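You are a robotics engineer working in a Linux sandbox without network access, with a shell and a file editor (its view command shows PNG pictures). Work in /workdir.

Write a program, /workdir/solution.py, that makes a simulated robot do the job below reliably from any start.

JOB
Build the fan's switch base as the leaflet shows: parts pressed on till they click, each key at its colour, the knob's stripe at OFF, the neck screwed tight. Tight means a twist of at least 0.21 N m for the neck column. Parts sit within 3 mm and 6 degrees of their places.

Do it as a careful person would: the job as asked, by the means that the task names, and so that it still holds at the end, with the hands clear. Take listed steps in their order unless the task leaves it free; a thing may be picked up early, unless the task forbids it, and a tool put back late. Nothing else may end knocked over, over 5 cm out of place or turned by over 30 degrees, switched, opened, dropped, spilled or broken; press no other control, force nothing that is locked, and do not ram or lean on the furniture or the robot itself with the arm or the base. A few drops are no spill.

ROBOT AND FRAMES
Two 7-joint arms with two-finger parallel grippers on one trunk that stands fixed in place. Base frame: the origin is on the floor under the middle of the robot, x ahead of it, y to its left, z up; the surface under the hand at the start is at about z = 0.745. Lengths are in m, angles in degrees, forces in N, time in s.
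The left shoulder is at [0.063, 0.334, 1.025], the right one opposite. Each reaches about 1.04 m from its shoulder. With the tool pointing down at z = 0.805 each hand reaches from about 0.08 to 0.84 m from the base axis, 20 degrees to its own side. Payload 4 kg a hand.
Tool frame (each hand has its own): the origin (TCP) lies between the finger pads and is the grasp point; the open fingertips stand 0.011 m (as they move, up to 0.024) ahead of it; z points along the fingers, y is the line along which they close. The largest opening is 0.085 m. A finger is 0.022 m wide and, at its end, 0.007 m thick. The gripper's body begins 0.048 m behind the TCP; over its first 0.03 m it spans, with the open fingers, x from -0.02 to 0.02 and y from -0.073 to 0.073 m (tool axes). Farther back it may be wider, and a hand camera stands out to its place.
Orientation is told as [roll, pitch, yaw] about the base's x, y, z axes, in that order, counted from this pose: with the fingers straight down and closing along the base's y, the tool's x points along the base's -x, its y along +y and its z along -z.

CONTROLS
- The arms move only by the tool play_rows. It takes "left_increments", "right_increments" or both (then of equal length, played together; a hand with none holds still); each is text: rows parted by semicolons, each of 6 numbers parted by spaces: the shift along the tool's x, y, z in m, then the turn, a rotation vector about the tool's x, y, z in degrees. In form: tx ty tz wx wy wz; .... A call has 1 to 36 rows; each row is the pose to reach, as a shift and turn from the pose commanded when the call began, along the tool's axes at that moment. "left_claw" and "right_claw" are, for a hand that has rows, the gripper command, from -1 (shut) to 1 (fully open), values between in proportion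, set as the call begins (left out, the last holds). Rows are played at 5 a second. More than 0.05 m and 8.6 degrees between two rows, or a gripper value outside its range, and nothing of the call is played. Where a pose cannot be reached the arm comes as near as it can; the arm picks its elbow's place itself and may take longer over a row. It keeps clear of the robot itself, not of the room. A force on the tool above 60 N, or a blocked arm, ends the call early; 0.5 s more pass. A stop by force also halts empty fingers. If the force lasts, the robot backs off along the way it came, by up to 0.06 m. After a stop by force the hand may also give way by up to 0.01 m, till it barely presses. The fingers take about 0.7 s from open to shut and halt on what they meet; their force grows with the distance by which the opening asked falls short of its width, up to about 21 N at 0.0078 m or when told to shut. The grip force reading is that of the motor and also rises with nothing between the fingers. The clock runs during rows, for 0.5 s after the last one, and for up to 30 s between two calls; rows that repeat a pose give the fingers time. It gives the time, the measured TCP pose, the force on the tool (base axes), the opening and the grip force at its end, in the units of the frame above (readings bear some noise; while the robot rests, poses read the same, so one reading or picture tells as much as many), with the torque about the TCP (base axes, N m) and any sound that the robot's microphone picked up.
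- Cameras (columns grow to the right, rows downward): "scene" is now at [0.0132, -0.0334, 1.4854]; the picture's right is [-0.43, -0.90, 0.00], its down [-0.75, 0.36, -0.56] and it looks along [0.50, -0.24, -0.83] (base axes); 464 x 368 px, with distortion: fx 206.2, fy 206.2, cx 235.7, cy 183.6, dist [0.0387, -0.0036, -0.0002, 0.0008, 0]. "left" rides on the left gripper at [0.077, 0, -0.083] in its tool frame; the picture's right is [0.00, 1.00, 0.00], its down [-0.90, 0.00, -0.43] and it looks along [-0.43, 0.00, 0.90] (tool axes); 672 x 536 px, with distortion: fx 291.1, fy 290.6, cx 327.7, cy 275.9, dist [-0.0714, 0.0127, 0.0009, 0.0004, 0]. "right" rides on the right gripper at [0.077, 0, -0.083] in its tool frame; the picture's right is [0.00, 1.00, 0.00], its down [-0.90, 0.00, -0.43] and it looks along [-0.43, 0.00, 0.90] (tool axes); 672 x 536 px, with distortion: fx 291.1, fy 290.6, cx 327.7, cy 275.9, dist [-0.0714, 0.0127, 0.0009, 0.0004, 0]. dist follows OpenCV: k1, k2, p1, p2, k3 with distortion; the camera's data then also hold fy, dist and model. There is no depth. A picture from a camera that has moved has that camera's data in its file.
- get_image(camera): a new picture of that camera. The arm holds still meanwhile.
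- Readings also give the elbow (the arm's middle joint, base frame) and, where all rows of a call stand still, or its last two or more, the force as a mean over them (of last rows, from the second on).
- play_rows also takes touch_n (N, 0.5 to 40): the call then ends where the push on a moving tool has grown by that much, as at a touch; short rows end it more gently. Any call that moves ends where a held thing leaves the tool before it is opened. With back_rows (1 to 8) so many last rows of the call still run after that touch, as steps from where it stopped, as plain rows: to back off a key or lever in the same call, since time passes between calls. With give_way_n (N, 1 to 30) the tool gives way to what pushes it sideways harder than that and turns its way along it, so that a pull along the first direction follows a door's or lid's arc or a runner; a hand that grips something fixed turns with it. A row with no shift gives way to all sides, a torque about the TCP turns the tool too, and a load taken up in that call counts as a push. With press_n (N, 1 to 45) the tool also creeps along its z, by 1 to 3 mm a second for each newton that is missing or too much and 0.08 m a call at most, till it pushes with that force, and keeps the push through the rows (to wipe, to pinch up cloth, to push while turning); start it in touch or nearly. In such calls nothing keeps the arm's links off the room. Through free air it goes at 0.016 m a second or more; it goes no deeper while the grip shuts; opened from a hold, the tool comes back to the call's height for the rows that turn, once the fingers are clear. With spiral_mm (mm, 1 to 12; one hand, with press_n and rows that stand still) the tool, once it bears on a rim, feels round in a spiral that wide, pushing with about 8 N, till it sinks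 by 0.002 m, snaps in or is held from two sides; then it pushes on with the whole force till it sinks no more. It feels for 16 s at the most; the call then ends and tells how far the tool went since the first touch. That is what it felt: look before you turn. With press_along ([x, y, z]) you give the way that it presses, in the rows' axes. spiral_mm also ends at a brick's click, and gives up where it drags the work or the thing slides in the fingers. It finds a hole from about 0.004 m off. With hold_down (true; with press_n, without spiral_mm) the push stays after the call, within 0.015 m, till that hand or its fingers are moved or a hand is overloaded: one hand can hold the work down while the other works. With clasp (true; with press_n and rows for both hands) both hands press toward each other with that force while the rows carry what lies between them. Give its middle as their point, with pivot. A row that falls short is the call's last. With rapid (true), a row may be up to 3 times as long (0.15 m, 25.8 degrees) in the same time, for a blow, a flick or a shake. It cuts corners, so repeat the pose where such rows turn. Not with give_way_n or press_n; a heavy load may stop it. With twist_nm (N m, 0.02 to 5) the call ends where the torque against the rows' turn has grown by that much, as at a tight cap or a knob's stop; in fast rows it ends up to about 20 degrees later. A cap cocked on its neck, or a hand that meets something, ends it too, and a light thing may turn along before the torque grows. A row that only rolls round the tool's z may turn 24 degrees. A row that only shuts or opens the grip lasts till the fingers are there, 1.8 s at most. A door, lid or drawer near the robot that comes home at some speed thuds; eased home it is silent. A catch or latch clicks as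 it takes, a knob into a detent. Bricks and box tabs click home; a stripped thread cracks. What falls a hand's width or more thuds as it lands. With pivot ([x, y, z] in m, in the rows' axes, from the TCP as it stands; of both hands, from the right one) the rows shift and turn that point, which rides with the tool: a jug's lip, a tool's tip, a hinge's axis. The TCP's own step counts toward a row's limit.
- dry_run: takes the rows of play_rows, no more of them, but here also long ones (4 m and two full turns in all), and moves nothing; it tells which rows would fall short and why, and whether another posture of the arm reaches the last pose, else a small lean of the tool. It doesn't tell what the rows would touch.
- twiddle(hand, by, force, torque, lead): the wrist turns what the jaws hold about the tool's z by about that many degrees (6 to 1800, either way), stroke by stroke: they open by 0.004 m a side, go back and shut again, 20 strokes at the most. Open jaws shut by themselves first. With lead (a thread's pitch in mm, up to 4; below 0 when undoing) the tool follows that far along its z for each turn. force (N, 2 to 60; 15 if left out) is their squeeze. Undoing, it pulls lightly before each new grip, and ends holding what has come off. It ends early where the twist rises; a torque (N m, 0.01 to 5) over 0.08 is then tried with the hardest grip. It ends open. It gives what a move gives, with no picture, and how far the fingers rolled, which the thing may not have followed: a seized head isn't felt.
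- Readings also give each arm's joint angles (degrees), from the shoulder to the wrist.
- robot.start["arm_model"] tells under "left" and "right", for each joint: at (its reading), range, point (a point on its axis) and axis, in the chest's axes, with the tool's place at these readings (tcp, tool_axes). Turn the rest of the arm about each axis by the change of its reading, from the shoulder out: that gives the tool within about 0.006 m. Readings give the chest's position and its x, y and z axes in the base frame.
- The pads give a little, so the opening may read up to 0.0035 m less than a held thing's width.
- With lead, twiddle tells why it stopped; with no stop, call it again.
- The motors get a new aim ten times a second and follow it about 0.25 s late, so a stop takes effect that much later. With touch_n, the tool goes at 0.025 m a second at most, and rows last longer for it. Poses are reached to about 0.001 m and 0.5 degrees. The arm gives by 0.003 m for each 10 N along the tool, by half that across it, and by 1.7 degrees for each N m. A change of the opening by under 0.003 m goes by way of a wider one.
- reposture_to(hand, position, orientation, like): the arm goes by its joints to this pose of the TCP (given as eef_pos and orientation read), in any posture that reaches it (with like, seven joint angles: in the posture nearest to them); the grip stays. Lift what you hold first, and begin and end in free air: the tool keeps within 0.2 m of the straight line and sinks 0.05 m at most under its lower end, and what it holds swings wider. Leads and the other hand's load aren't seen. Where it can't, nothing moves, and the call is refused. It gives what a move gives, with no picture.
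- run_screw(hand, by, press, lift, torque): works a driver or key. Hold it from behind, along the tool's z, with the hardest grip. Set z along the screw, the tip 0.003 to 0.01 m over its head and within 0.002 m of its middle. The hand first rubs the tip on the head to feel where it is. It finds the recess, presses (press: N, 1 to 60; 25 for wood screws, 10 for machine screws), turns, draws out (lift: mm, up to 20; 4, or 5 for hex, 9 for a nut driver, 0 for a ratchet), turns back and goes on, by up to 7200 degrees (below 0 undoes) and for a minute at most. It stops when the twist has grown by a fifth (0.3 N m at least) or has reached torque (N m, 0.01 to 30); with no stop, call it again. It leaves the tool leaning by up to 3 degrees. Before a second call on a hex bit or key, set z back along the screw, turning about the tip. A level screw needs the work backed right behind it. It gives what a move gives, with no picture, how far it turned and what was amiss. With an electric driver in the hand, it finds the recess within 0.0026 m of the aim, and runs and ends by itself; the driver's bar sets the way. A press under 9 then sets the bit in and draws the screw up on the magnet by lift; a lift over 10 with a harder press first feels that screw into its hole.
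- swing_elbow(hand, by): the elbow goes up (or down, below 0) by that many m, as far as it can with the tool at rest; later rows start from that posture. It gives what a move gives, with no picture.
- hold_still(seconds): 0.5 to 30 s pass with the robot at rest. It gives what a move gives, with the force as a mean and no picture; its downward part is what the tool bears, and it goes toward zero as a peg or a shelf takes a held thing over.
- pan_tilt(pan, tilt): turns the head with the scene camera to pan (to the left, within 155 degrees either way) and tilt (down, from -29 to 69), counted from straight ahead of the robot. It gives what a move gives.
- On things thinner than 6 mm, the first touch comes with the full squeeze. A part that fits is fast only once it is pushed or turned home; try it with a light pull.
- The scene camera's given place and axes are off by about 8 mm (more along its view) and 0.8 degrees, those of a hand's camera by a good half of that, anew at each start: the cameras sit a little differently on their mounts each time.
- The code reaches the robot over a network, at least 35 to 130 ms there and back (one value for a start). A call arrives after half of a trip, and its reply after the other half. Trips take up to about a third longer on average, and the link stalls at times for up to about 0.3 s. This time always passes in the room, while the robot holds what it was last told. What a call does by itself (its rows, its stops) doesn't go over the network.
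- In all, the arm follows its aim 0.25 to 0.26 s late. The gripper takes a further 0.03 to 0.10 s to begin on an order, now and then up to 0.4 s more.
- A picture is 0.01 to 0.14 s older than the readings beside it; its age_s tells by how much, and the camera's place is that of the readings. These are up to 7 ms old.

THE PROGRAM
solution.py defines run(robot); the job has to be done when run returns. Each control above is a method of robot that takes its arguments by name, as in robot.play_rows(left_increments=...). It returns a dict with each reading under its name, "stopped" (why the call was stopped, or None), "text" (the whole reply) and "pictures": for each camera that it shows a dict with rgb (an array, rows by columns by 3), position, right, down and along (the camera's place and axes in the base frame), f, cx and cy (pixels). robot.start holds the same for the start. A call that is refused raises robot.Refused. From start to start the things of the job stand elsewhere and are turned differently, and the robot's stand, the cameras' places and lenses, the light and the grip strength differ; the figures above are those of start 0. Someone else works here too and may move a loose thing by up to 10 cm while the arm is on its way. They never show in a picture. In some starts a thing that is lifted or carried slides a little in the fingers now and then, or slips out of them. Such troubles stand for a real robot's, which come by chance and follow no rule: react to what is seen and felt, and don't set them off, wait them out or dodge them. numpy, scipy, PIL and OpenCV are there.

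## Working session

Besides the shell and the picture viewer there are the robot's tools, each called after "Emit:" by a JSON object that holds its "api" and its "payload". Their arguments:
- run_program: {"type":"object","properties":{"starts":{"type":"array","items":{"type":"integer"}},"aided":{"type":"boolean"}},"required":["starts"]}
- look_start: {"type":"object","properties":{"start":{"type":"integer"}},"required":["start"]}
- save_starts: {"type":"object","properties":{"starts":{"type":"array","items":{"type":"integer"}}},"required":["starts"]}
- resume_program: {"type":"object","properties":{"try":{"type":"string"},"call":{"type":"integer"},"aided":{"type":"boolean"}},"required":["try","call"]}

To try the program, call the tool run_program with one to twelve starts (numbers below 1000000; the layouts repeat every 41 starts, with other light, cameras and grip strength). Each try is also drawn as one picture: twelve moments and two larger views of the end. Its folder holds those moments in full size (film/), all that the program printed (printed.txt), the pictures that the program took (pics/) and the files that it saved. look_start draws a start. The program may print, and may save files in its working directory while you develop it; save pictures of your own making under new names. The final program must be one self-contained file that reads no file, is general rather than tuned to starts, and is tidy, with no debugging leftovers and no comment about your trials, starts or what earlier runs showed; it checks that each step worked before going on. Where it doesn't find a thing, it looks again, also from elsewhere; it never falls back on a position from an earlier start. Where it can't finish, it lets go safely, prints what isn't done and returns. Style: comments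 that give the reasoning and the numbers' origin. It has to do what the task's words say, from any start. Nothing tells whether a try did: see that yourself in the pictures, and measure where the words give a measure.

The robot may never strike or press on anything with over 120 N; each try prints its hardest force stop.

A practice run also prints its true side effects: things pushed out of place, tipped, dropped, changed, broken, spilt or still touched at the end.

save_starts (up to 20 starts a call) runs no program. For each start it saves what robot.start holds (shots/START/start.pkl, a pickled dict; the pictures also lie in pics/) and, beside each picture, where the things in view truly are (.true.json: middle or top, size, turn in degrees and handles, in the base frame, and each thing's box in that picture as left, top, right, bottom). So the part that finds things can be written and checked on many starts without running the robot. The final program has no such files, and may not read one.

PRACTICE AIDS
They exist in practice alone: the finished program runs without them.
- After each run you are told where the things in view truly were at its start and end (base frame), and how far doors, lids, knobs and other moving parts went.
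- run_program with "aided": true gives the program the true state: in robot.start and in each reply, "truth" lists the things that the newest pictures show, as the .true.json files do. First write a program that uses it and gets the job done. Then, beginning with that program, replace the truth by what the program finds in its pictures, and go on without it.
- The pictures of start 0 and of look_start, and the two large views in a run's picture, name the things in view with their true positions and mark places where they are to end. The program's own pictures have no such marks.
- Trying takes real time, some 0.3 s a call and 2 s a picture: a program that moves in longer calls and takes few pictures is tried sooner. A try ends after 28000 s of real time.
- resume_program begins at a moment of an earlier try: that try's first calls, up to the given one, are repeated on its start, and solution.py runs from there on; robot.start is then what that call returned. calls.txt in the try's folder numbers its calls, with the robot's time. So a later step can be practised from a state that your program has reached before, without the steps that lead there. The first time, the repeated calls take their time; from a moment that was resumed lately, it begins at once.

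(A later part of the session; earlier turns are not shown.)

```bash
cd /workdir; cat dev/build.py; cat dev/tail.py
```

```text
# python dev/build.py [extra.py]  -> solution.py (src + optional practice-only tail)
import sys,glob
txt=''.join(open(f).read() for f in sorted(glob.glob('/workdir/src/*.py')))
import re
txt=re.sub(r'\n{4,}','\n\n\n',txt)
for e in sys.argv[1:]: txt+='\n\n'+open(e).read()
open('/workdir/solution.py','w').write(txt)
# ---------------- practice only: logging ----------------
import pickle as _pk, time as _time, traceback as _tb
np.set_printoptions(precision=1,suppress=True,linewidth=250)
class _Rec:
    def __init__(s,robot):
        s.r=robot;s.Refused=robot.Refused;s.start=robot.start;s.f=open('log.pkl','wb');s.keep('start',{},robot.start,0)
    def keep(s,n,k,r,t):
        r=dict(r);r['pictures']={c:{a:b for a,b in p.items() if a!='rgb'} for c,p in r.get('pictures',{}).items()};r.pop('text',0)
        _pk.dump((n,k,r,t),s.f);s.f.flush()
    def __getattr__(s,n):
        def call(**k):
            t=_time.time()
            try: out=getattr(s.r,n)(**k)
            except s.Refused as e: s.keep(n,k,{'refused':str(e)},0);raise
            s.keep(n,k,out,_time.time()-t);return out
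        return call
_S=dict(f=None,n=0,clock=0,truth={},job=None,pic=0)
_NAME={'iron ballast weight':'weight','top panel':'panel','key switch block':'switch block','clockwork timer':'timer','neck column':'neck','timer knob':'knob','lamp lens':'lens','desk fan foot':'foot'}
def _say(*a): print(f"{_S['n']:3d} {_S['clock']:5.0f}",*a,file=_S['f'],flush=True)
def _vs(th,T=None):
    T=th.T if T is None else T
    if T is None: return 'None'
    m=apply(T,th.shape.middle);txt=f"at {m*1000} yaw {heading(T[:3,0]):.1f} tilt {angle(T[:3,2],EZ):.0f}"
    L=[t for t in _S['truth'] if _NAME.get(t['name'],t['name'])==th.name or (t['name']=='speed key' and th.name.endswith(' key'))]
    if L:
        t=min(L,key=lambda t:np.linalg.norm(t['centre']-m));p=th.period or 1e-9
        e=(m-t['centre'])*1000
        if th.name=='foot': e=(T[:3,3]-[*t['centre'][:2],t['foot_top_z'][0]])*1000
        txt+=f" | ERR {e} dyaw {(heading(T[:3,0])-t['yaw']+p/2)%p-p/2:.1f} true tilt {t['tilt']}"
    return txt
def _wrap(owner,name,after=None,before=None):
    g=globals();f=g[name] if owner is None else getattr(owner,name)
    def w(*a,**k):
        if before: _say(before(*a,**k))
        t=_time.process_time();r=f(*a,**k);t=_time.process_time()-t
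        if after:
            x=after(r,*a,**k)
            if x: _say(x+(f' ({t:.1f}s)' if t>1.5 else ''))
        return r
    if owner is None: g[name]=w
    else: setattr(owner,name,w)
def _call(r,h,control,**k):
    _S['n']+=1;_S['clock']=r.get('clock',_S['clock'])
    if 'truth' in r and control=='get_image': _S['truth']=r['truth']
    if control=='get_image': _S['pic']+=1;return f"  picture {_S['pic']}"
    o={a:b for a,b in k.items() if 'incre' not in a and a not in('hand','like','position','orientation')};rows=k.get(h.name+'_increments','').count(';')+1
    st=(r.get('stopped') or '');st='TOUCH '+st[11:17] if 'as was asked' in st else st[:110]
    ex={a:r[a] for a in ('heard','fingers rolled') if r.get(a)}
    J=h.reading('joint angles')
    return f"  {control[:5]} x{rows} {o or ''} p={h.pose[:3,3]*1000} F={h.reading('force')} w={h.width*1000:.1f} q6,7={J[5]:.0f},{J[6]:.0f} sw={swivel_of(h.chain(np.radians(J))[2]):.0f} rk={h.off_rack(*h.chain(np.radians(J))[2][1::2]):.2f} {st} {ex or ''}".replace('right_claw','claw')
_wrap(Hand,'call',_call)
_wrap(Scene,'search',lambda r,s,th,v,near=None,within=0:f"    search {th.name} n={len(v)} w={within} -> {r[1]:.2f} {_vs(th,r[0]) if r[0] is not None else None}")
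_wrap(Lookout,'spot',lambda r,s,p,v:f"   spot {p.name} same={r} {_vs(p)}")
_wrap(Lookout,'fit_foot',lambda r,s,*a:f"   foot share {r[1]:.2f} {_vs(s.foot,r[0])}")
_wrap(Lookout,'get_bearings',lambda r,s:f"bearings mount {s.hand.mount_error[:3,3]*1000} {np.degrees(rotvec(s.hand.mount_error[:3,:3]))} wood {s.hand.wood} foot {_vs(s.foot)} leaflet {s.leaflet.T is not None} cloth {len(s.scene.cloth)} bench {len(s.scene.bench)}")
_wrap(None,'choose_grasp',lambda g,h,s,p,f:f"   grasp {'SEAT' if g.seat is not None else 'UP' if g.rest is UPRIGHT else 'LYING'} w={g.grip.width*1000:.0f} open={g.opening*1000:.0f} lean={angle(g.tool[:3,2],-EZ):.0f} skew={g.skew} cost={g.cost:.1f} tip={(g.tool[:3,3]+fingertip(g.grip.width)*g.tool[:3,2])*1000} room={1000*room_to_take(Room(s,p),p,g,g.opening):.1f}")
_wrap(Job,'assemble',before=lambda j,p:f"=== {p.name}")
for _n in ('take','put_down','seat','finish','back_off','press_home','screw','withdraw','read_key_places','click_together'): _wrap(Job,_n,before=lambda *a,_n=_n:f" -- {_n}")
def _hold(r,j,v):
    h=j.hand;m=h.held_at@inv(j.landmarks[2]);T=h.pose@h.held_at
    return f"   hold ok={r} n={len(j.landmarks[1])} moved {m[:3,3]*1000} {np.degrees(rotvec(m[:3,:3]))} {_vs(h.load,T)}"
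_wrap(Job,'check_hold',_hold)
_wrap(Job,'sink',lambda r,j,p,o:f"   sink {r} off {(j.hand.pose[:3,3]-o(0)[:3,3])*1000}")
_wrap(Job,'peck',lambda r,j,p,o:f"   peck {r} off {(j.hand.pose[:3,3]-o(0)[:3,3])*1000}")
_wrap(Job,'push',lambda r,j,*f:f"   push {j.hand.clicks} sprung {j.hand.sprung}")
_wrap(Scene,'refine',lambda r,s,th,T,v,re_,doubt=None:f"   edges {r[1]:.2f} colours {score(s.evidence(th,v),r[0][None])[0]:.2f}" if doubt==(2,2,0,0,0,3) else None)
_wrap(Job,'inspect',lambda r,j,p,s:f"   inspect ok apart {1000*p.apart(j.foot.T@s):.1f} {_vs(p)}")
_FIT=[]
_wrap(Lookout,'add_to_foot',lambda r,s,p,seat:_FIT.append((p.name,seat)))
_print=print
def print(*a,**k):
    if 'file' not in k: _say('!!!',*a);a=[str(x)[:150] for x in a]
    _print(*a,**k)
_run=run
def run(robot):
    _S['f']=open('steps.txt','w')
    try: _run(robot if hasattr(type(robot),'replay') else _Rec(robot))
    except Exception: _say(_tb.format_exc());raise
```

```bash
cd /workdir; cat src/00_head.py src/10_geometry.py src/20_models.py
```

```text
import copy
import functools
import itertools
import re

import cv2
import numpy as np
from scipy.spatial import cKDTree
from scipy.spatial.transform import Rotation

# ----------------------------------------------------------------------------------------------
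# Geometry. Poses are 4 x 4 matrices, lengths are metres unless a name or comment says mm.
# ----------------------------------------------------------------------------------------------
MM = 0.001
EX, EY, EZ = np.eye(3)
TOOL_DOWN = np.diag([-1.0, 1.0, -1.0])      # tool axes at the orientation [0, 0, 0]


def unit(v):
    return v / (np.linalg.norm(v, axis=-1, keepdims=True) + 1e-12)


def turn(axis, degrees):
    return cv2.Rodrigues(unit(np.asarray(axis, float)) * np.radians(degrees))[0]


def rotvec(R):
    return Rotation.from_matrix(R).as_rotvec()


def angle(a, b):
    return np.degrees(np.arccos(np.clip(unit(a) @ unit(b), -1, 1)))


def pose(p=(0, 0, 0), R=None):
    T = np.eye(4)
    T[:3, 3] = p
    if R is not None:
        T[:3, :3] = R
    return T


def inv(T):
    return pose(-T[:3, :3].T @ T[:3, 3], T[:3, :3].T)


def apply(T, points):
    return np.asarray(points) @ T[:3, :3].T + T[:3, 3]


def shifted(T, by):
    return pose(T[:3, 3] + by, T[:3, :3])


def turned(T, R, about):
    """The pose T turned by R round the point `about` (both in T's parent frame)."""
    return pose(about + R @ (T[:3, 3] - about), R @ T[:3, :3])


def heading(v):
    return np.degrees(np.arctan2(v[1], v[0]))


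def align(a, b):
    """The smallest turn that takes direction a to direction b."""
    axis = np.cross(a, b)
    if np.linalg.norm(axis) < 1e-9:
        axis = np.cross(a, EX if abs(unit(a)[0]) < 0.9 else EY)
    return turn(axis, angle(a, b))


class Solid:
    """A convex body between two level outlines (mm) with equally many corners."""

    def __init__(self, low, high, z0, z1, tint=None, rims="both"):
        n = len(low)
        self.low = np.c_[low, np.full(n, z0)] * MM
        self.high = np.c_[high, np.full(n, z1)] * MM
        self.corners = np.vstack([self.low, self.high])
        self.sides = unit(np.cross(np.roll(self.low, -1, 0) - self.low, self.high - self.low))
        self.normals = np.vstack([self.sides, -EZ, EZ])
        self.offsets = np.r_[(self.sides * self.low).sum(1), -z0 * MM, z1 * MM]
        self.middle = self.corners.mean(0)
        self.radius = np.linalg.norm(self.corners - self.middle, axis=1).max()
        self.tint, self.rims = tint, rims

    def placed(self, T):
        """A copy, moved to an upright pose."""
        low, high = apply(T, self.low) / MM, apply(T, self.high) / MM
        return Solid(low[:, :2], high[:, :2], low[0, 2], high[0, 2], self.tint, self.rims)

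    def edges(self):
        """(from, to, normal of one face, of the other, crisp). An edge that is not crisp, as on
        a round side, shows only where it is the outline."""
        n = len(self.low)
        for i in range(n):
            j, side, before = (i + 1) % n, self.sides[i], self.sides[i - 1]
            yield self.low[i], self.low[j], side, -EZ, self.rims in ("both", "low")
            yield self.high[i], self.high[j], side, EZ, self.rims in ("both", "high")
            yield self.low[i], self.high[i], side, before, self.rims == "both" and side @ before < 0.5

    def faces(self):
        n = len(self.low)
        for i in range(n):
            yield np.array([self.low[i], self.low[(i + 1) % n], self.high[(i + 1) % n], self.high[i]]), self.sides[i]
        yield self.low, -EZ
        yield self.high, EZ

    def blocks(self, points, eye):
        """Which of the lines from these points to the eye pass through this body."""
        ray = eye - points
        t = np.clip(((self.middle - points) * ray).sum(1) / (ray * ray).sum(1), 0, 1)
        near = np.linalg.norm(points + t[:, None] * ray - self.middle, axis=1) < self.radius
        hit = np.zeros(len(points), bool)
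        if near.any():
            room = self.offsets - 0.05 * MM - points[near] @ self.normals.T
            rate = ray[near] @ self.normals.T
            t = room / np.where(np.abs(rate) < 1e-12, 1e-12, rate)
            entry = np.where(rate <= -1e-12, t, 0).max(1)
            leave = np.where(rate > -1e-12, t, 1).min(1)
            hit[near] = entry < leave
        return hit

    def distance(self, points):
        """A lower bound of the points' distance from the body; below 0 inside."""
        return (points @ self.normals.T - self.offsets).max(1)


def rectangle(x0, x1, y0, y1, radius=0):
    if not radius:
        return np.array([(x1, y1), (x0, y1), (x0, y0), (x1, y0)], float)
    centres = rectangle(x0 + radius, x1 - radius, y0 + radius, y1 - radius)
    arcs = np.radians(90 * np.arange(4)[:, None] + np.linspace(0, 90, 4))
    return (centres[:, None] + radius * np.stack([np.cos(arcs), np.sin(arcs)], -1)).reshape(-1, 2)


def circle(radius, x=0, y=0, n=24):
    a = 2 * np.pi * np.arange(n) / n
    return np.c_[x + radius * np.cos(a), y + radius * np.sin(a)]


def box(x0, x1, y0, y1, z0, z1, tint=None, radius=0, rims="both"):
    outline = rectangle(x0, x1, y0, y1, radius)
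    return Solid(outline, outline, z0, z1, tint, rims)


def cone(r0, r1, z0, z1, tint=None, at=(0, 0), rims="both"):
    return Solid(circle(r0, *at), circle(r1, *at), z0, z1, tint, rims)


class Mark:
    """A printed patch or a hole's mouth (mm) on a level face that looks up (1) or down (-1)."""

    def __init__(self, outline, z, tint=None, facing=1):
        self.corners = np.c_[outline, np.full(len(outline), z)] * MM
        self.normal, self.tint = facing * EZ, tint

    def placed(self, T):
        corners = apply(T, self.corners) / MM
        return Mark(corners[:, :2], corners[0, 2], self.tint, self.normal[2])

    def edges(self):
        for a, b in zip(self.corners, np.roll(self.corners, -1, 0)):
            yield a, b, self.normal, self.normal, True

    def faces(self):
        yield self.corners, self.normal

    def covers(self, points):
        side = np.cross(np.roll(self.corners, -1, 0) - self.corners, points[:, None] - self.corners)[..., 2]
        return (side > 0).all(1) & (np.abs(points[:, 2] - self.corners[0, 2]) < 0.1 * MM)


def spread(piece, spacing):
    """Points spread evenly over a solid's or mark's faces, one to a square of this side (m), and
    their normals. The golden-ratio sequences keep them from bunching."""
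    fans = [(c[0], c[i], c[i + 1], normal) for c, normal in piece.faces() for i in range(1, len(c) - 1)]
    a, b, c, normals = np.array(fans).transpose(1, 0, 2)
    areas = np.cumsum(np.linalg.norm(np.cross(b - a, c - a), axis=1)) / 2
    k = np.arange(max(1, round(areas[-1] / spacing ** 2))) + 0.5
    i = np.searchsorted(areas, k / len(k) * areas[-1])
    u, v = np.sqrt(k * 0.7549 % 1)[:, None], (k * 0.5698 % 1)[:, None]
    return a[i] + u * ((1 - v) * (b - a)[i] + v * (c - a)[i]), normals[i]


def directions(count):
    """Directions spread evenly over the sphere, each a golden angle on from the last."""
    k = np.arange(count) + 0.5
    z = 1 - 2 * k / count
    return np.c_[np.sqrt(1 - z * z) * np.cos(2.39996 * k), np.sqrt(1 - z * z) * np.sin(2.39996 * k), z]


SIGHTS = directions(300)


class Shape:
    """A thing's model: solids and marks, with sample points along all their edges."""

    def __init__(self, solids, marks=(), spacing=1.5):
        self.solids, self.marks = solids, list(marks)
        self.corners = np.vstack([s.corners for s in solids])
        self.rough = np.vstack([s.corners[::2 if len(s.low) > 16 else 1] for s in solids])
        self.lo, self.hi = self.corners.min(0), self.corners.max(0)
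        self.middle = (self.lo + self.hi) / 2
        self.radius = np.linalg.norm(self.corners - self.middle, axis=1).max()
        rows = []
        for piece in solids + self.marks:
            for a, b, one, other, crisp in piece.edges():
                n = max(1, round(np.linalg.norm(b - a) / (spacing * MM)))
                points = a + (np.arange(n)[:, None] + 0.5) / n * (b - a)
                rows.append(np.c_[points, np.tile(np.r_[unit(b - a), one, other, crisp], (n, 1))])
        rows = np.vstack(rows)
        # Where another solid carries one of an edge's two faces on, there is no edge to see.
        points, one, other = rows[:, :3], rows[:, 6:9], rows[:, 9:12]
        bend = (one * other).sum(1, keepdims=True)
        seam = np.zeros(len(rows), bool)
        for face, out in ((one, other), (other, one)):
            probe = points + 0.3 * MM * unit(out - bend * face)
            seam |= (self.distance(probe - 0.02 * MM * face) < 0) & (self.distance(probe + 0.1 * MM * face) > 0)
        rows = rows[~seam | (bend[:, 0] > 0.9)]
        self.points, self.tangents, self.one, self.other, crisp = np.split(rows, [3, 6, 9, 12], 1)
        self.crisp = crisp[:, 0] > 0

    def cloud(self):
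        """Points on the surface, dense enough that no fingertip fits between them."""
        spacing = max(3.5 * MM, self.radius / 30)
        return np.vstack([self.points[::2]] + [spread(solid, spacing)[0] for solid in self.solids])

    def paint(self):
        """Some 200 points of the surface, their normals and tints, and for each of the SIGHTS how much of
        the picture each point stands for. Marks are sampled more densely than solids, as they tell which
        way round the thing stands."""
        rows = []
        for piece in self.solids + self.marks:
            points, normals = spread(piece, self.radius / (6 if isinstance(piece, Solid) else 9))
            keep = self.distance(points + 0.1 * MM * normals) > 0
            for mark in self.marks:
                keep &= (mark is piece) | ~mark.covers(points)
            if piece.tint:
                rows.append(np.c_[points, normals, np.full(len(points), list(TINTS).index(piece.tint))][keep])
        points, normals, tints = np.split(np.vstack(rows), [3, 6], 1)
        shares = np.array([np.maximum(normals @ s, 0) * ~self.blocks(points + 0.1 * MM * normals, s) for s in SIGHTS])
        return points, normals, tints[:, 0].astype(int), shares / shares.sum(1, keepdims=True)

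    def visible(self, eye):
        """Indices of the edge samples that show from the eye, and which of them are outline."""
        sight = eye - self.points
        a, b = (sight * self.one).sum(1) > 0, (sight * self.other).sum(1) > 0
        index = np.flatnonzero(np.where(self.crisp, a | b, a ^ b))
        index = index[~self.blocks(self.points[index], eye)]
        return index, (a ^ b)[index]

    def joined(self, other, T):
        """This shape with another set into it at T."""
        solids, marks = ([piece.placed(T) for piece in pieces] for pieces in (other.solids, other.marks))
        return Shape(self.solids + solids, self.marks + marks, spacing=2.5)

    def blocks(self, points, eye):
        hit = np.zeros(len(points), bool)
        for solid in self.solids:
            hit |= solid.blocks(points, eye)
        return hit

    def distance(self, points):
        return np.min([s.distance(points) for s in self.solids], 0)




# ----------------------------------------------------------------------------------------------
# The things of the job. Sizes (mm) are measured on the parts. Each part's frame has its origin in
# the middle of its underside and, once it is fitted, the foot's axes: x to the right, y to the back.
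# ----------------------------------------------------------------------------------------------
TABLE = 0.745
BOARD_THICKNESS = 0.009
OPEN = 0.085

# Colours are told apart relative to the bench's wood, which takes out the camera's gain and cast.
# Ranges of three logarithmic measures: lightness, red over green, green over blue (see View.hues).
TINTS = {"wood": ((-0.6, 9), (-0.07, 0.08), (-0.07, 0.18)),
         "white": ((-0.6, 9), (-0.22, 0.05), (-0.4, -0.07)),
         "shade": ((-9, -0.3), (-0.12, 0.09), (-0.15, 0.2)),
         "dark": ((-9, -0.45), (-0.24, 0.02), (-0.42, -0.08)),
         "grey": ((-9, 9), (-0.25, 0.06), (-0.38, -0.05)),
         "brown": ((-9, -0.4), (0.05, 0.33), (-0.25, 0.25)),
         "teal": ((-9, 9), (-9, -0.23), (-0.36, 0.01)),
         "green": ((-9, 9), (-9, -0.25), (0.01, 9)),
         "blue": ((-9, 9), (-9, -0.1), (-9, -0.38)),
         "red": ((-9, 9), (0.33, 9), (-9, 0.15)),
         "orange": ((-0.6, 9), (0.17, 9), (0.06, 9)),
         "yellow": ((-9, 9), (-0.12, 0.22), (0.28, 9))}


def nest(x, y, half_x, half_y, return_length):
    """Two U-shaped ribs on the foot's floor that take a part's ends."""
    ribs = []
    for s in (-1, 1):
        ribs.append(box(*sorted((x + s * half_x, x + s * (half_x + 2.5))),
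                        y - half_y - 2.5, y + half_y + 2.5, 10, 16, "teal"))
        for t in (-1, 1):
            ribs.append(box(*sorted((x + s * half_x, x + s * (half_x - return_length))),
                            *sorted((y + t * half_y, y + t * (half_y + 2.5))), 10, 16, "teal"))
    return ribs


def foot_shape():
    solids = [box(-82.2, 82.2, -72.2, 72.2, 0, 10, "teal")]
    for s in (-1, 1):       # a wall with a lip on top of it, on each of the four sides
        solids += [box(*sorted((s * 82.2, s * 85)), -69, 69, 0, 35.8, "teal"),
                   box(*sorted((s * 85, s * 88.5)), -71, 71, 0, 29.5, "teal"),
                   box(-79, 79, *sorted((s * 72.2, s * 75)), 0, 35.8, "teal"),
                   box(-81, 81, *sorted((s * 75, s * 78.5)), 0, 29.5, "teal")]
    solids += nest(0, -2, 18.8, 7.3, 6.5) + nest(0, -42, 59, 11, 29) + nest(52, 20, 24.6, 20.7, 10)
    solids += [cone(3.3, 3.3, 10, 29, "teal", (-46, y)) for y in (4, 48)]
    return Shape(solids + [cone(9, 9, 10, 36, "teal", (0, 40)), cone(4.2, 4.2, 36, 62, "grey", (0, 40))], spacing=3)


KEY_PLACES = (-43.5, -14.5, 14.5, 43.5)
COLOUR_MARK_Y = -66.5
FOOT = foot_shape()
BOARD = Shape([box(-360, 360, -140, 140, 0, 9, "wood")], spacing=8)
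WEIGHT = Shape([box(-17.9, 17.9, -34.9, 34.9, 0, 21.7, "dark")], [Mark(circle(4.4, 0, y, 12), 21.7) for y in (-22, 22)])
CAPACITOR = Shape([box(-18, 18, -6.5, 6.5, 0, 18.7, "dark")] + [box(x - 2, x + 2, -0.5, 0.5, 18.7, 24) for x in (-13, 13)])
BLOCK = Shape([box(-58, 58, -10, 10, 0, 18, "brown")] + [box(x - 7, x + 7, -7.5, 1.5, 18, 34, "grey") for x in KEY_PLACES]
              + [box(x - 4.8, x + 4.8, -5.3, -0.7, 34, 41, "grey") for x in KEY_PLACES])
TIMER = Shape([box(-24, 24, -20, 20, 0, 21, "white"),
               cone(4.4, 4.4, 21, 30, "grey", (4, 0)), cone(3, 3, 30, 40.5, "grey", (4, 0))],
              [Mark(rectangle(-22, -9.5, -17.6, 17.6), 21, "orange")])
PANEL = Shape([box(-88.4, 88.4, -78.3, 78.3, 0, 8.8, "white", radius=8), cone(19, 19, 8.8, 21, "white", (0, 40)),
               cone(3.8, 3.8, 8.8, 15, "dark", (-52, 20))],
              [Mark(rectangle(-52.7, 52.7, -51, -39), 8.8, "dark"),
               Mark(circle(5.8, 56, 20, 16), 8.8), Mark(circle(5.9, 0, 40, 16), 21)]
              + [Mark(rectangle(x - 11.6, x + 11.6, COLOUR_MARK_Y - 4.1, COLOUR_MARK_Y + 4.1), 8.8) for x in KEY_PLACES],
              spacing=3)
NECK = Shape([cone(16, 16, 0, 12, "teal", rims=None), cone(15, 13.1, 12, 68, "teal", rims=None),
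              cone(13.1, 9, 68, 72, "teal", rims=None), cone(6.7, 6.7, 72, 84, "grey")])
KNOB = Shape([cone(16, 16, 0, 8, "dark", rims=None), cone(15.7, 15.2, 8, 16.5, "dark", rims=None)],
             [Mark(rectangle(-1.35, 1.35, 1.8, 14.3), 16.5, "white")])
LENS = Shape([cone(8, 8, 0, 11, "orange", rims=None), cone(8, 6.5, 11, 13.6, "orange", rims=None),
              cone(6.5, 3, 13.6, 15, "orange", rims=None)])
KEYS = {colour: Shape([box(-11.3, 11.3, -13.8, 13.8, 0, 12.5, colour, radius=1.5, rims=None),
                       Solid(rectangle(-11.3, 11.3, -13.8, 13.8, 1.5), rectangle(-10.2, 10.2, -12.7, 12.7, 0.5),
                             12.5, 14, colour, None)])
        for colour in ("red", "white", "yellow", "blue")}
LEAFLET = Shape([Solid(rectangle(-210, 210, -3, 4), rectangle(-210, 210, 127, 134), 0, 265, "white"),   # the sheet
                 box(-210, 210, 4, 190, 0, 3, "white")], spacing=6)                                     # and its stand
FOOT_HULL = Shape([box(-88.5, 88.5, -78.5, 78.5, 0, 29.5, "teal", radius=8),
                   box(-85, 85, -75, 75, 29.5, 35.8, "teal", radius=5)], spacing=4)


def fingertip(opening):
    """How far the fingertips stand ahead of the TCP: each finger swings on a link 57 mm long."""
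    return np.sqrt(0.05715 ** 2 - (opening / 2 - 0.0049) ** 2) - 0.032


@functools.lru_cache(maxsize=None)
def gripper(opening_mm):
    """The hand in tool axes as (fingers, links, body): lists of solids. Only the side with y > 0 is
    modelled in full; points are mirrored onto it."""
    t, h = fingertip(opening_mm * MM) / MM, opening_mm / 2
    knuckle = max(h + 32, 64 + h / 5)
    fingers = [box(-11, 11, h, h + 7, t - 39, t),
               Solid(rectangle(-8, 8, h + 4, h + 30), rectangle(-8, 8, h + 4, h + 12.2), t - 47, t - 7)]
    links = [Solid(rectangle(-20, 20, 0, h + 14), rectangle(-20, 20, max(h - 4, 0), h + 14), t - 60, t - 38.5),
             Solid(rectangle(-14, 14, 0, knuckle), rectangle(-14, 14, h, h + 32), t - 80, t - 47),
             box(-20, 20, 0, knuckle, -100, t - 80)]
    body = [box(-20, 20, 0, 42, -78, -48), box(-45, 45, 0, 45, -330, -78),
            box(-57, 101, 0, 24, -120, -81), box(-45, 87, 0, 46, -165, -120)]       # the camera and its bracket
    return fingers, links, body
```

```bash
cd /workdir; cat src/30_view.py src/45_parts.py
```

```text
# ----------------------------------------------------------------------------------------------
# Pictures, and fitting models to their edges
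# ----------------------------------------------------------------------------------------------
BORDER = 24         # px added round a picture, since taking out the lens's barrel widens it
MOUNT_DOUBT = (5, 5, 8, 0.6, 0.6, 0.6)      # mm and degrees by which a hand camera may sit off its told place


class View:
    """One picture, redrawn as a pinhole camera would have taken it."""

    def __init__(self, picture, hand):
        self.hand = hand
        self.f, self.centre = picture["f"], np.array([picture["cx"], picture["cy"]]) + BORDER
        height, width = picture["rgb"].shape[:2]
        lens = np.array([[picture["f"], 0, picture["cx"]], [0, picture.get("fy", self.f), picture["cy"]], [0, 0, 1]])
        plain = np.array([[self.f, 0, self.centre[0]], [0, self.f, self.centre[1]], [0, 0, 1]])
        u, v = cv2.initUndistortRectifyMap(lens, np.array(picture.get("dist", [0] * 5), float), None, plain,
                                           (width + 2 * BORDER, height + 2 * BORDER), cv2.CV_32FC1)
        self.rgb = cv2.remap(np.ascontiguousarray(picture["rgb"]), u, v, cv2.INTER_CUBIC, borderMode=cv2.BORDER_REPLICATE)
        self.framed = (u > 2) & (v > 2) & (u < width - 3) & (v < height - 3)
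        self.framed[[0, -1]] = self.framed[:, [0, -1]] = False
        self.past_fingers = self.framed         # where the hand is not in the way
        self.free = self.framed                 # where its load is not either
        self.tints = {}
        axes = np.c_[picture["right"], picture["down"], picture["along"]]
        self.told = pose(picture["position"], Rotation.from_matrix(axes).as_matrix())

    def tone(self):
        """Colours on a root scale, on which steps in dark and in light places weigh alike."""
        return cv2.GaussianBlur(np.sqrt(self.rgb.astype(np.float32) + 4) * 16, (0, 0), 0.7)

    @property
    def hues(self):
        """Lightness and two colour ratios, relative to the wood. Upright faces are darker and, lit
        from the bench, yellower than level ones; the last term takes that out of the lightness."""
        smooth = cv2.GaussianBlur(self.rgb.astype(np.float32), (0, 0), 0.6)
        red, green, blue = cv2.split(np.log(smooth + 10) - np.log(self.hand.wood + 10, dtype=np.float32))
        return (red + green + blue) / 3 + 1.7 * (green - blue), red - green, green - blue

    def tint(self, name):
        """How well each pixel has this tint, 0 to 255."""
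        if not self.tints:
            hues = self.hues
            for key, ranges in TINTS.items():
                depth = [np.minimum(h - lo, hi - h) / soft for h, (lo, hi), soft in zip(hues, ranges, (0.3, 0.08, 0.08))]
                self.tints[key] = (255 * np.clip(0.5 + functools.reduce(np.minimum, depth), 0, 1)).astype(np.uint8)
        return self.tints[name]

    @property
    def pose(self):
        return self.told @ self.hand.mount_error

    def outline(self, corners, pad, into, value=1):
        """Paint the hull of these points, `pad` px wider, into a mask. What lies behind the camera
        is cut off along the lines between the points."""
        q = apply(inv(self.pose), corners)
        front, behind = q[q[:, 2] > 0.01], q[q[:, 2] <= 0.01]
        if len(front):
            lines = behind - front[:, None]
            cuts = front[:, None] + lines * ((0.01 - front[:, None, 2:]) / lines[..., 2:])
            q = np.vstack([front, cuts.reshape(-1, 3)])
            hull = cv2.convexHull(np.round(self.centre + self.f * q[:, :2] / q[:, 2:]).astype(np.int32))
            cv2.fillPoly(into, [hull], value)
            cv2.polylines(into, [hull], True, value, 2 * pad + 1)

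    def leave_out(self, point_sets, pad):
        mask = np.zeros(self.free.shape, np.uint8)
        for corners in point_sets:
            self.outline(corners, pad, mask)
        self.free = self.free & (mask == 0)

    def with_load(self):
        """The same picture for a look at what the hand holds."""
        view = copy.copy(self)
        view.free = self.past_fingers
        return view

    def project(self, points):
        q = apply(inv(self.pose), points)
        return self.centre + self.f * q[..., :2] / np.maximum(q[..., 2:], 0.005)

    def rays(self, pixels):
        q = (np.asarray(pixels, float) - self.centre) / self.f
        return np.concatenate([q, np.ones_like(q[..., :1])], -1) @ self.pose[:3, :3].T

    def on_level(self, pixels, z):
        ray, eye = self.rays(pixels), self.pose[:3, 3]
        return eye + ray * ((z - eye[2]) / np.minimum(ray[..., 2:], -1e-3))

    def shows(self, pixels):
        return look_up(self.free, pixels)


def look_up(image, pixels):
    """The nearest pixels' values; beyond the image those of its border."""
    u = np.clip(pixels[..., 0] + 0.5, 0, image.shape[1] - 1).astype(int)
    return image[np.clip(pixels[..., 1] + 0.5, 0, image.shape[0] - 1).astype(int), u]


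def sample(image, pixels):
    if not pixels.size:
        return np.zeros(pixels.shape[:-1] + image.shape[2:])
    pixels = pixels.astype(np.float32)
    return cv2.remap(image, pixels[..., 0], pixels[..., 1], cv2.INTER_LINEAR, borderMode=cv2.BORDER_REPLICATE)


def colour_step(view, pairs):
    """How much the colour differs between two tables of points."""
    one, other = (sample(view.tone, view.project(points)) for points in pairs)
    return np.linalg.norm(one - other, axis=2)


def match_edges(view, shape, T, reach, others=(), tint=None):
    """For each edge sample of the model that shows, look `reach` px across the edge for the best
    colour step. Gives the samples' indices and places, the rate at which a sample moves across
    its edge (px for each m), the step's distance (px) and its strength (0 to 1). With a `tint`
    only the model's outline is matched, to where that tint ends: coarser, but it cannot be led
    astray by a neighbouring edge."""
    camera = view.pose
    index, outline = shape.visible(apply(inv(T), camera[:3, 3]))
    index = index[outline] if tint else index
    points = apply(T, shape.points[index])
    keep = view.shows(view.project(points))
    for other, at in others:
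        keep &= ~other.blocks(apply(inv(at), points), apply(inv(at), camera[:3, 3]))
    index, points = index[keep], points[keep]
    if not len(index):
        return index, points, points, np.zeros(0), np.zeros(0)
    q, pixel = apply(inv(camera), points), view.project(points)
    along = unit(view.project(points + 0.1 * MM * shape.tangents[index] @ T[:3, :3].T) - pixel)
    across = np.c_[-along[:, 1], along[:, 0]]
    steps = np.arange(-np.ceil(reach) - 1.5, np.ceil(reach) + 1.6, 0.5)
    line = pixel[:, None] + steps[:, None] * across[:, None]
    image = view.tint(tint) if tint else view.tone
    colours = np.mean([np.atleast_3d(sample(image, line + k * along[:, None])) for k in (-1.2, 0, 1.2)], 0)
    colours *= 0.15 if tint else 1
    slope = np.linalg.norm(colours[:, 2:] - colours[:, :-2], axis=2)
    left, mid, right, steps = slope[:, :-2], slope[:, 1:-1], slope[:, 2:], steps[2:-2]
    strength = mid ** 2 / (mid ** 2 + 6.0 ** 2)             # grain alone makes steps of about 2
    merit = np.sqrt(mid) * strength * np.exp(-(steps / reach) ** 2) * (mid >= left) * (mid > right)
    at = np.arange(len(index)), merit.argmax(1)
    offset = steps[at[1]] + 0.25 * np.clip((left - right)[at] / np.minimum((left - 2 * mid + right)[at], -1e-6), -1, 1)
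    rate = np.c_[across, -(across * q[:, :2]).sum(1) / q[:, 2]] * (view.f / q[:, 2:])
    return index, points, rate @ camera[:3, :3].T, offset, strength[at] * (merit[at] > 0)


def nudged(T, step, about):
    return shifted(turned(T, cv2.Rodrigues(step[3:6])[0], about), step[:3])




def fit(shape, T, views, reaches, doubt, others=(), axes=np.eye(3), tint=None, calibrate=None):
    """Move a model till its edges lie on the pictures' edges, looking less far (`reaches`, px) in
    each round. `doubt` is how far (3 x mm, 3 x degrees, along `axes`) the first guess may be off.
    Given a hand to `calibrate`, the seat of its camera is fitted as well. Gives the pose and the
    share of the edge samples that found an edge."""
    first, frame = T, np.kron(np.eye(2), axes)
    scale = np.r_[[MM] * 3, [np.radians(1)] * 3]
    prior = 1 / (np.r_[np.maximum(doubt, 1e-3), MOUNT_DOUBT if calibrate else [1e-3] * 6] * np.tile(scale, 2)) ** 2
    for reach in reaches:
        middle, mount = apply(T, shape.middle), calibrate.mount_error if calibrate else np.eye(4)
        gone = np.r_[frame.T @ np.r_[middle - apply(first, shape.middle), rotvec(T[:3, :3] @ first[:3, :3].T)],
                     mount[:3, 3], rotvec(mount[:3, :3])]
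        A, b, found = np.diag(prior), -prior * gone, [np.zeros(0)]
        for view in views:
            _, points, rate, offset, strength = match_edges(view, shape, T, reach, others, tint)
            own_rate, own_points = rate @ view.pose[:3, :3], apply(inv(view.pose), points)
            J = np.c_[np.c_[rate, np.cross(points - middle, rate)] @ frame, -own_rate, -np.cross(own_points, own_rate)]
            weight = strength / (1 + (offset / (0.25 * reach + 0.1)) ** 2)
            A, b = A + J.T @ (J * weight[:, None]), b + J.T @ (weight * offset)
            found.append(strength / (1 + offset ** 4))
        step = 1.2 * np.linalg.solve(A, b)          # reweighting makes a plain step fall short
        T = nudged(T, frame @ step[:6], middle)
        if calibrate:
            calibrate.mount_error = mount @ nudged(np.eye(4), step[6:], np.zeros(3))
    found = np.concatenate(found)
    return T, found.sum() / max(len(found), 20)


def best_fit(fits):
    return max(fits, key=lambda result: result[1])




# ----------------------------------------------------------------------------------------------
# The parts: where they go, and by which faces they can be held
# ----------------------------------------------------------------------------------------------
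class Grip:
    """Two opposite upright faces (mm), `width` apart along the heading `across` and `length` long,
    from z0 up to z1. `ledge` says that they stand on something that the fingertips must stay above."""

    def __init__(self, across, width, length, z0, z1, at=(0, 0), ledge=False):
        self.across, self.width = across, width * MM
        self.centre = np.r_[at, (z0 + z1) / 2] * MM
        shares = grid((-0.45, -0.45), (0.5, 0.5), 0.1).reshape(-1, 2)
        self.face = np.array([(0, y * length, z * (z1 - z0)) for y, z in shares]) * MM
        self.ample = min(22 / length, 1) * min(22 / (z1 - z0), 1)       # the share of the face that a pad can cover
        self.lowest = (z0 + 1.2) * MM if ledge else -1.0


class Part(Thing):
    """`seat` is its place in the foot (mm). `catch` is how far above that it first meets something if
    it comes down beside its place, `lowest` how near to its underside the fingertips may come
    there, and `button` where shut fingers can press it home (None if it has no click)."""

    def __init__(self, name, shape, rests, period, grips, seat, catch, lowest, button=None):
        super().__init__(name, shape, rests, period)
        self.grips, self.seat, self.catch, self.lowest = grips, np.array(seat) * MM, catch * MM, lowest * MM
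        self.button = None if button is None else np.array(button) * MM
        self.shunned = []       # the tool poses of the tries to take it that came to nothing

    def holds(self):
        """(grip, closing direction) for all ways to close on it; a round grip (across None) has many."""
        level = heading(np.cross(self.T[2, :3], EZ))
        return [(grip, turn(EZ, across)) for grip in self.grips
                for across in (level + np.arange(0, 180, 15) if grip.across is None else [grip.across])]

    def seats(self):
        """Its poses in the foot's frame that all count as right."""
        return [pose(self.seat, turn(EZ, yaw)) for yaw in range(0, 360, self.period or 30)]

    def right_way_round(self, T, views):
        """A pose that fits its outline, with what the outline cannot tell put right."""
        return self.likest(T, self.T)


class Key(Part):
    """A key's two ends have much the same outline, but the socket shows as a dark spot in one of them."""

    def right_way_round(self, T, views):
        votes = 0.1 * T[:3, 2] @ self.T[:3, 2]          # if neither end shows, it lies as was thought
        patches = grid((-4.5, -3), (5, 4), 1.5).reshape(-1, 2), circle(8.5)
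        for view, (z, out) in itertools.product(views, ((0.0, -1), (self.shape.hi[2], 1))):
            facing = out * T[:3, 2] @ unit(view.pose[:3, 3] - apply(T, z * EZ))
            spot, ring = (view.project(apply(T, at_height(xy * MM, z))) for xy in patches)
            if facing > 0.4 and view.shows(ring).all():
                light = view.rgb.sum(2) + 30.0
                socket = np.percentile(look_up(light, spot), 20) < 0.9 * np.percentile(look_up(light, ring), 25)
                votes += facing * (-out if socket else out)
        return self.likest(T if votes > 0 else T @ turned(np.eye(4), OVERTURNED, self.shape.middle), self.T)


def stripe_turn(view, T):
    """By how many degrees the knob's stripe is turned from where the pose T has it, or None if it does
    not show. It is the bright line, 2.7 mm wide, with the sharpest steps on both sides."""
    lines = np.array(list(itertools.product(np.arange(-6, 6, 0.15), np.arange(-25, 25.1, 0.5))))      # mm aside, degrees
    y = np.arange(0, 15, 0.5)
    xy = np.stack(np.broadcast_arrays(lines[:, :1] - np.tan(np.radians(lines[:, 1:])) * (y - 8), y), -1)
    a, b, c, d = (sample(view.tone, view.project(apply(T, at_height(xy + [dx, 0], 16.5) * MM))).sum(2)
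                  for dx in (-1.85, -0.85, 0.85, 1.85))
    steps = np.sort(np.sqrt(np.maximum(b - a, 0) * np.maximum(c - d, 0)), 1)[:, -20:-3].mean(1)
    return lines[steps.argmax(), 1] if steps.max() > 30 else None       # 90 to 180 on the stripe, under 10 off it


def make_parts():
    """The parts in the leaflet's order. The keys' places are read from the panel later."""
    upright, lying = [UPRIGHT], ON_SIDES[:1]
    inside = [Part("weight", WEIGHT, upright + ON_SIDES[2:3], 180, [Grip(0, 36, 70, 0, 22), Grip(90, 70, 36, 0, 22)],
                   seat=(-46, 26, 10), catch=19, lowest=5),
              Part("capacitor", CAPACITOR, upright + lying, 180, [Grip(0, 36, 13, 0, 19), Grip(90, 13, 36, 0, 19)],
                   seat=(0, -2, 10), catch=6, lowest=7.5, button=(0, 0, 18.7)),
              Part("switch block", BLOCK, upright + ON_SIDES[:2], 360,
                   [Grip(90, 20, 60, 0, 18), Grip(0, 43, 9, 18, 34, (0, -3), ledge=True)],
                   seat=(0, -42, 10), catch=6, lowest=7.5, button=(14.5, -3, 41)),
              Part("timer", TIMER, upright + ON_SIDES, 360, [Grip(0, 48, 40, 0, 21), Grip(90, 40, 48, 0, 21)],
                   seat=(52, 20, 10), catch=6, lowest=7.5, button=(4, 0, 40.5)),
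              Part("panel", PANEL, upright, 360, [Grip(None, 38, 8, 8.8, 21, (0, 40), ledge=True)],
                   seat=(0, 0, 30), catch=26, lowest=10),
              Part("neck", NECK, upright + lying, 0, [Grip(None, 30, 8, 24, 52)], seat=(0, 40, 51), catch=11, lowest=28)]
    keys = [Key(f"{colour} key", shape, upright + lying + ON_SIDES[2:3], 180,
                [Grip(90, 28, 23, 0, 13), Grip(0, 23, 28, 0, 13)],
                seat=(0, -45, 44), catch=7, lowest=2, button=(0, 0, 14)) for colour, shape in KEYS.items()]
    outside = [Part("knob", KNOB, upright, 360, [Grip(None, 32, 8, 0, 16)],
                    seat=(56, 20, 41), catch=9.5, lowest=3, button=(0, 0, 16.5)),
               Part("lens", LENS, upright + lying, 0, [Grip(None, 16, 6, 0, 11)],
                    seat=(-52, 20, 39), catch=6, lowest=2, button=(0, 0, 15))]
    return inside, keys, outside
```

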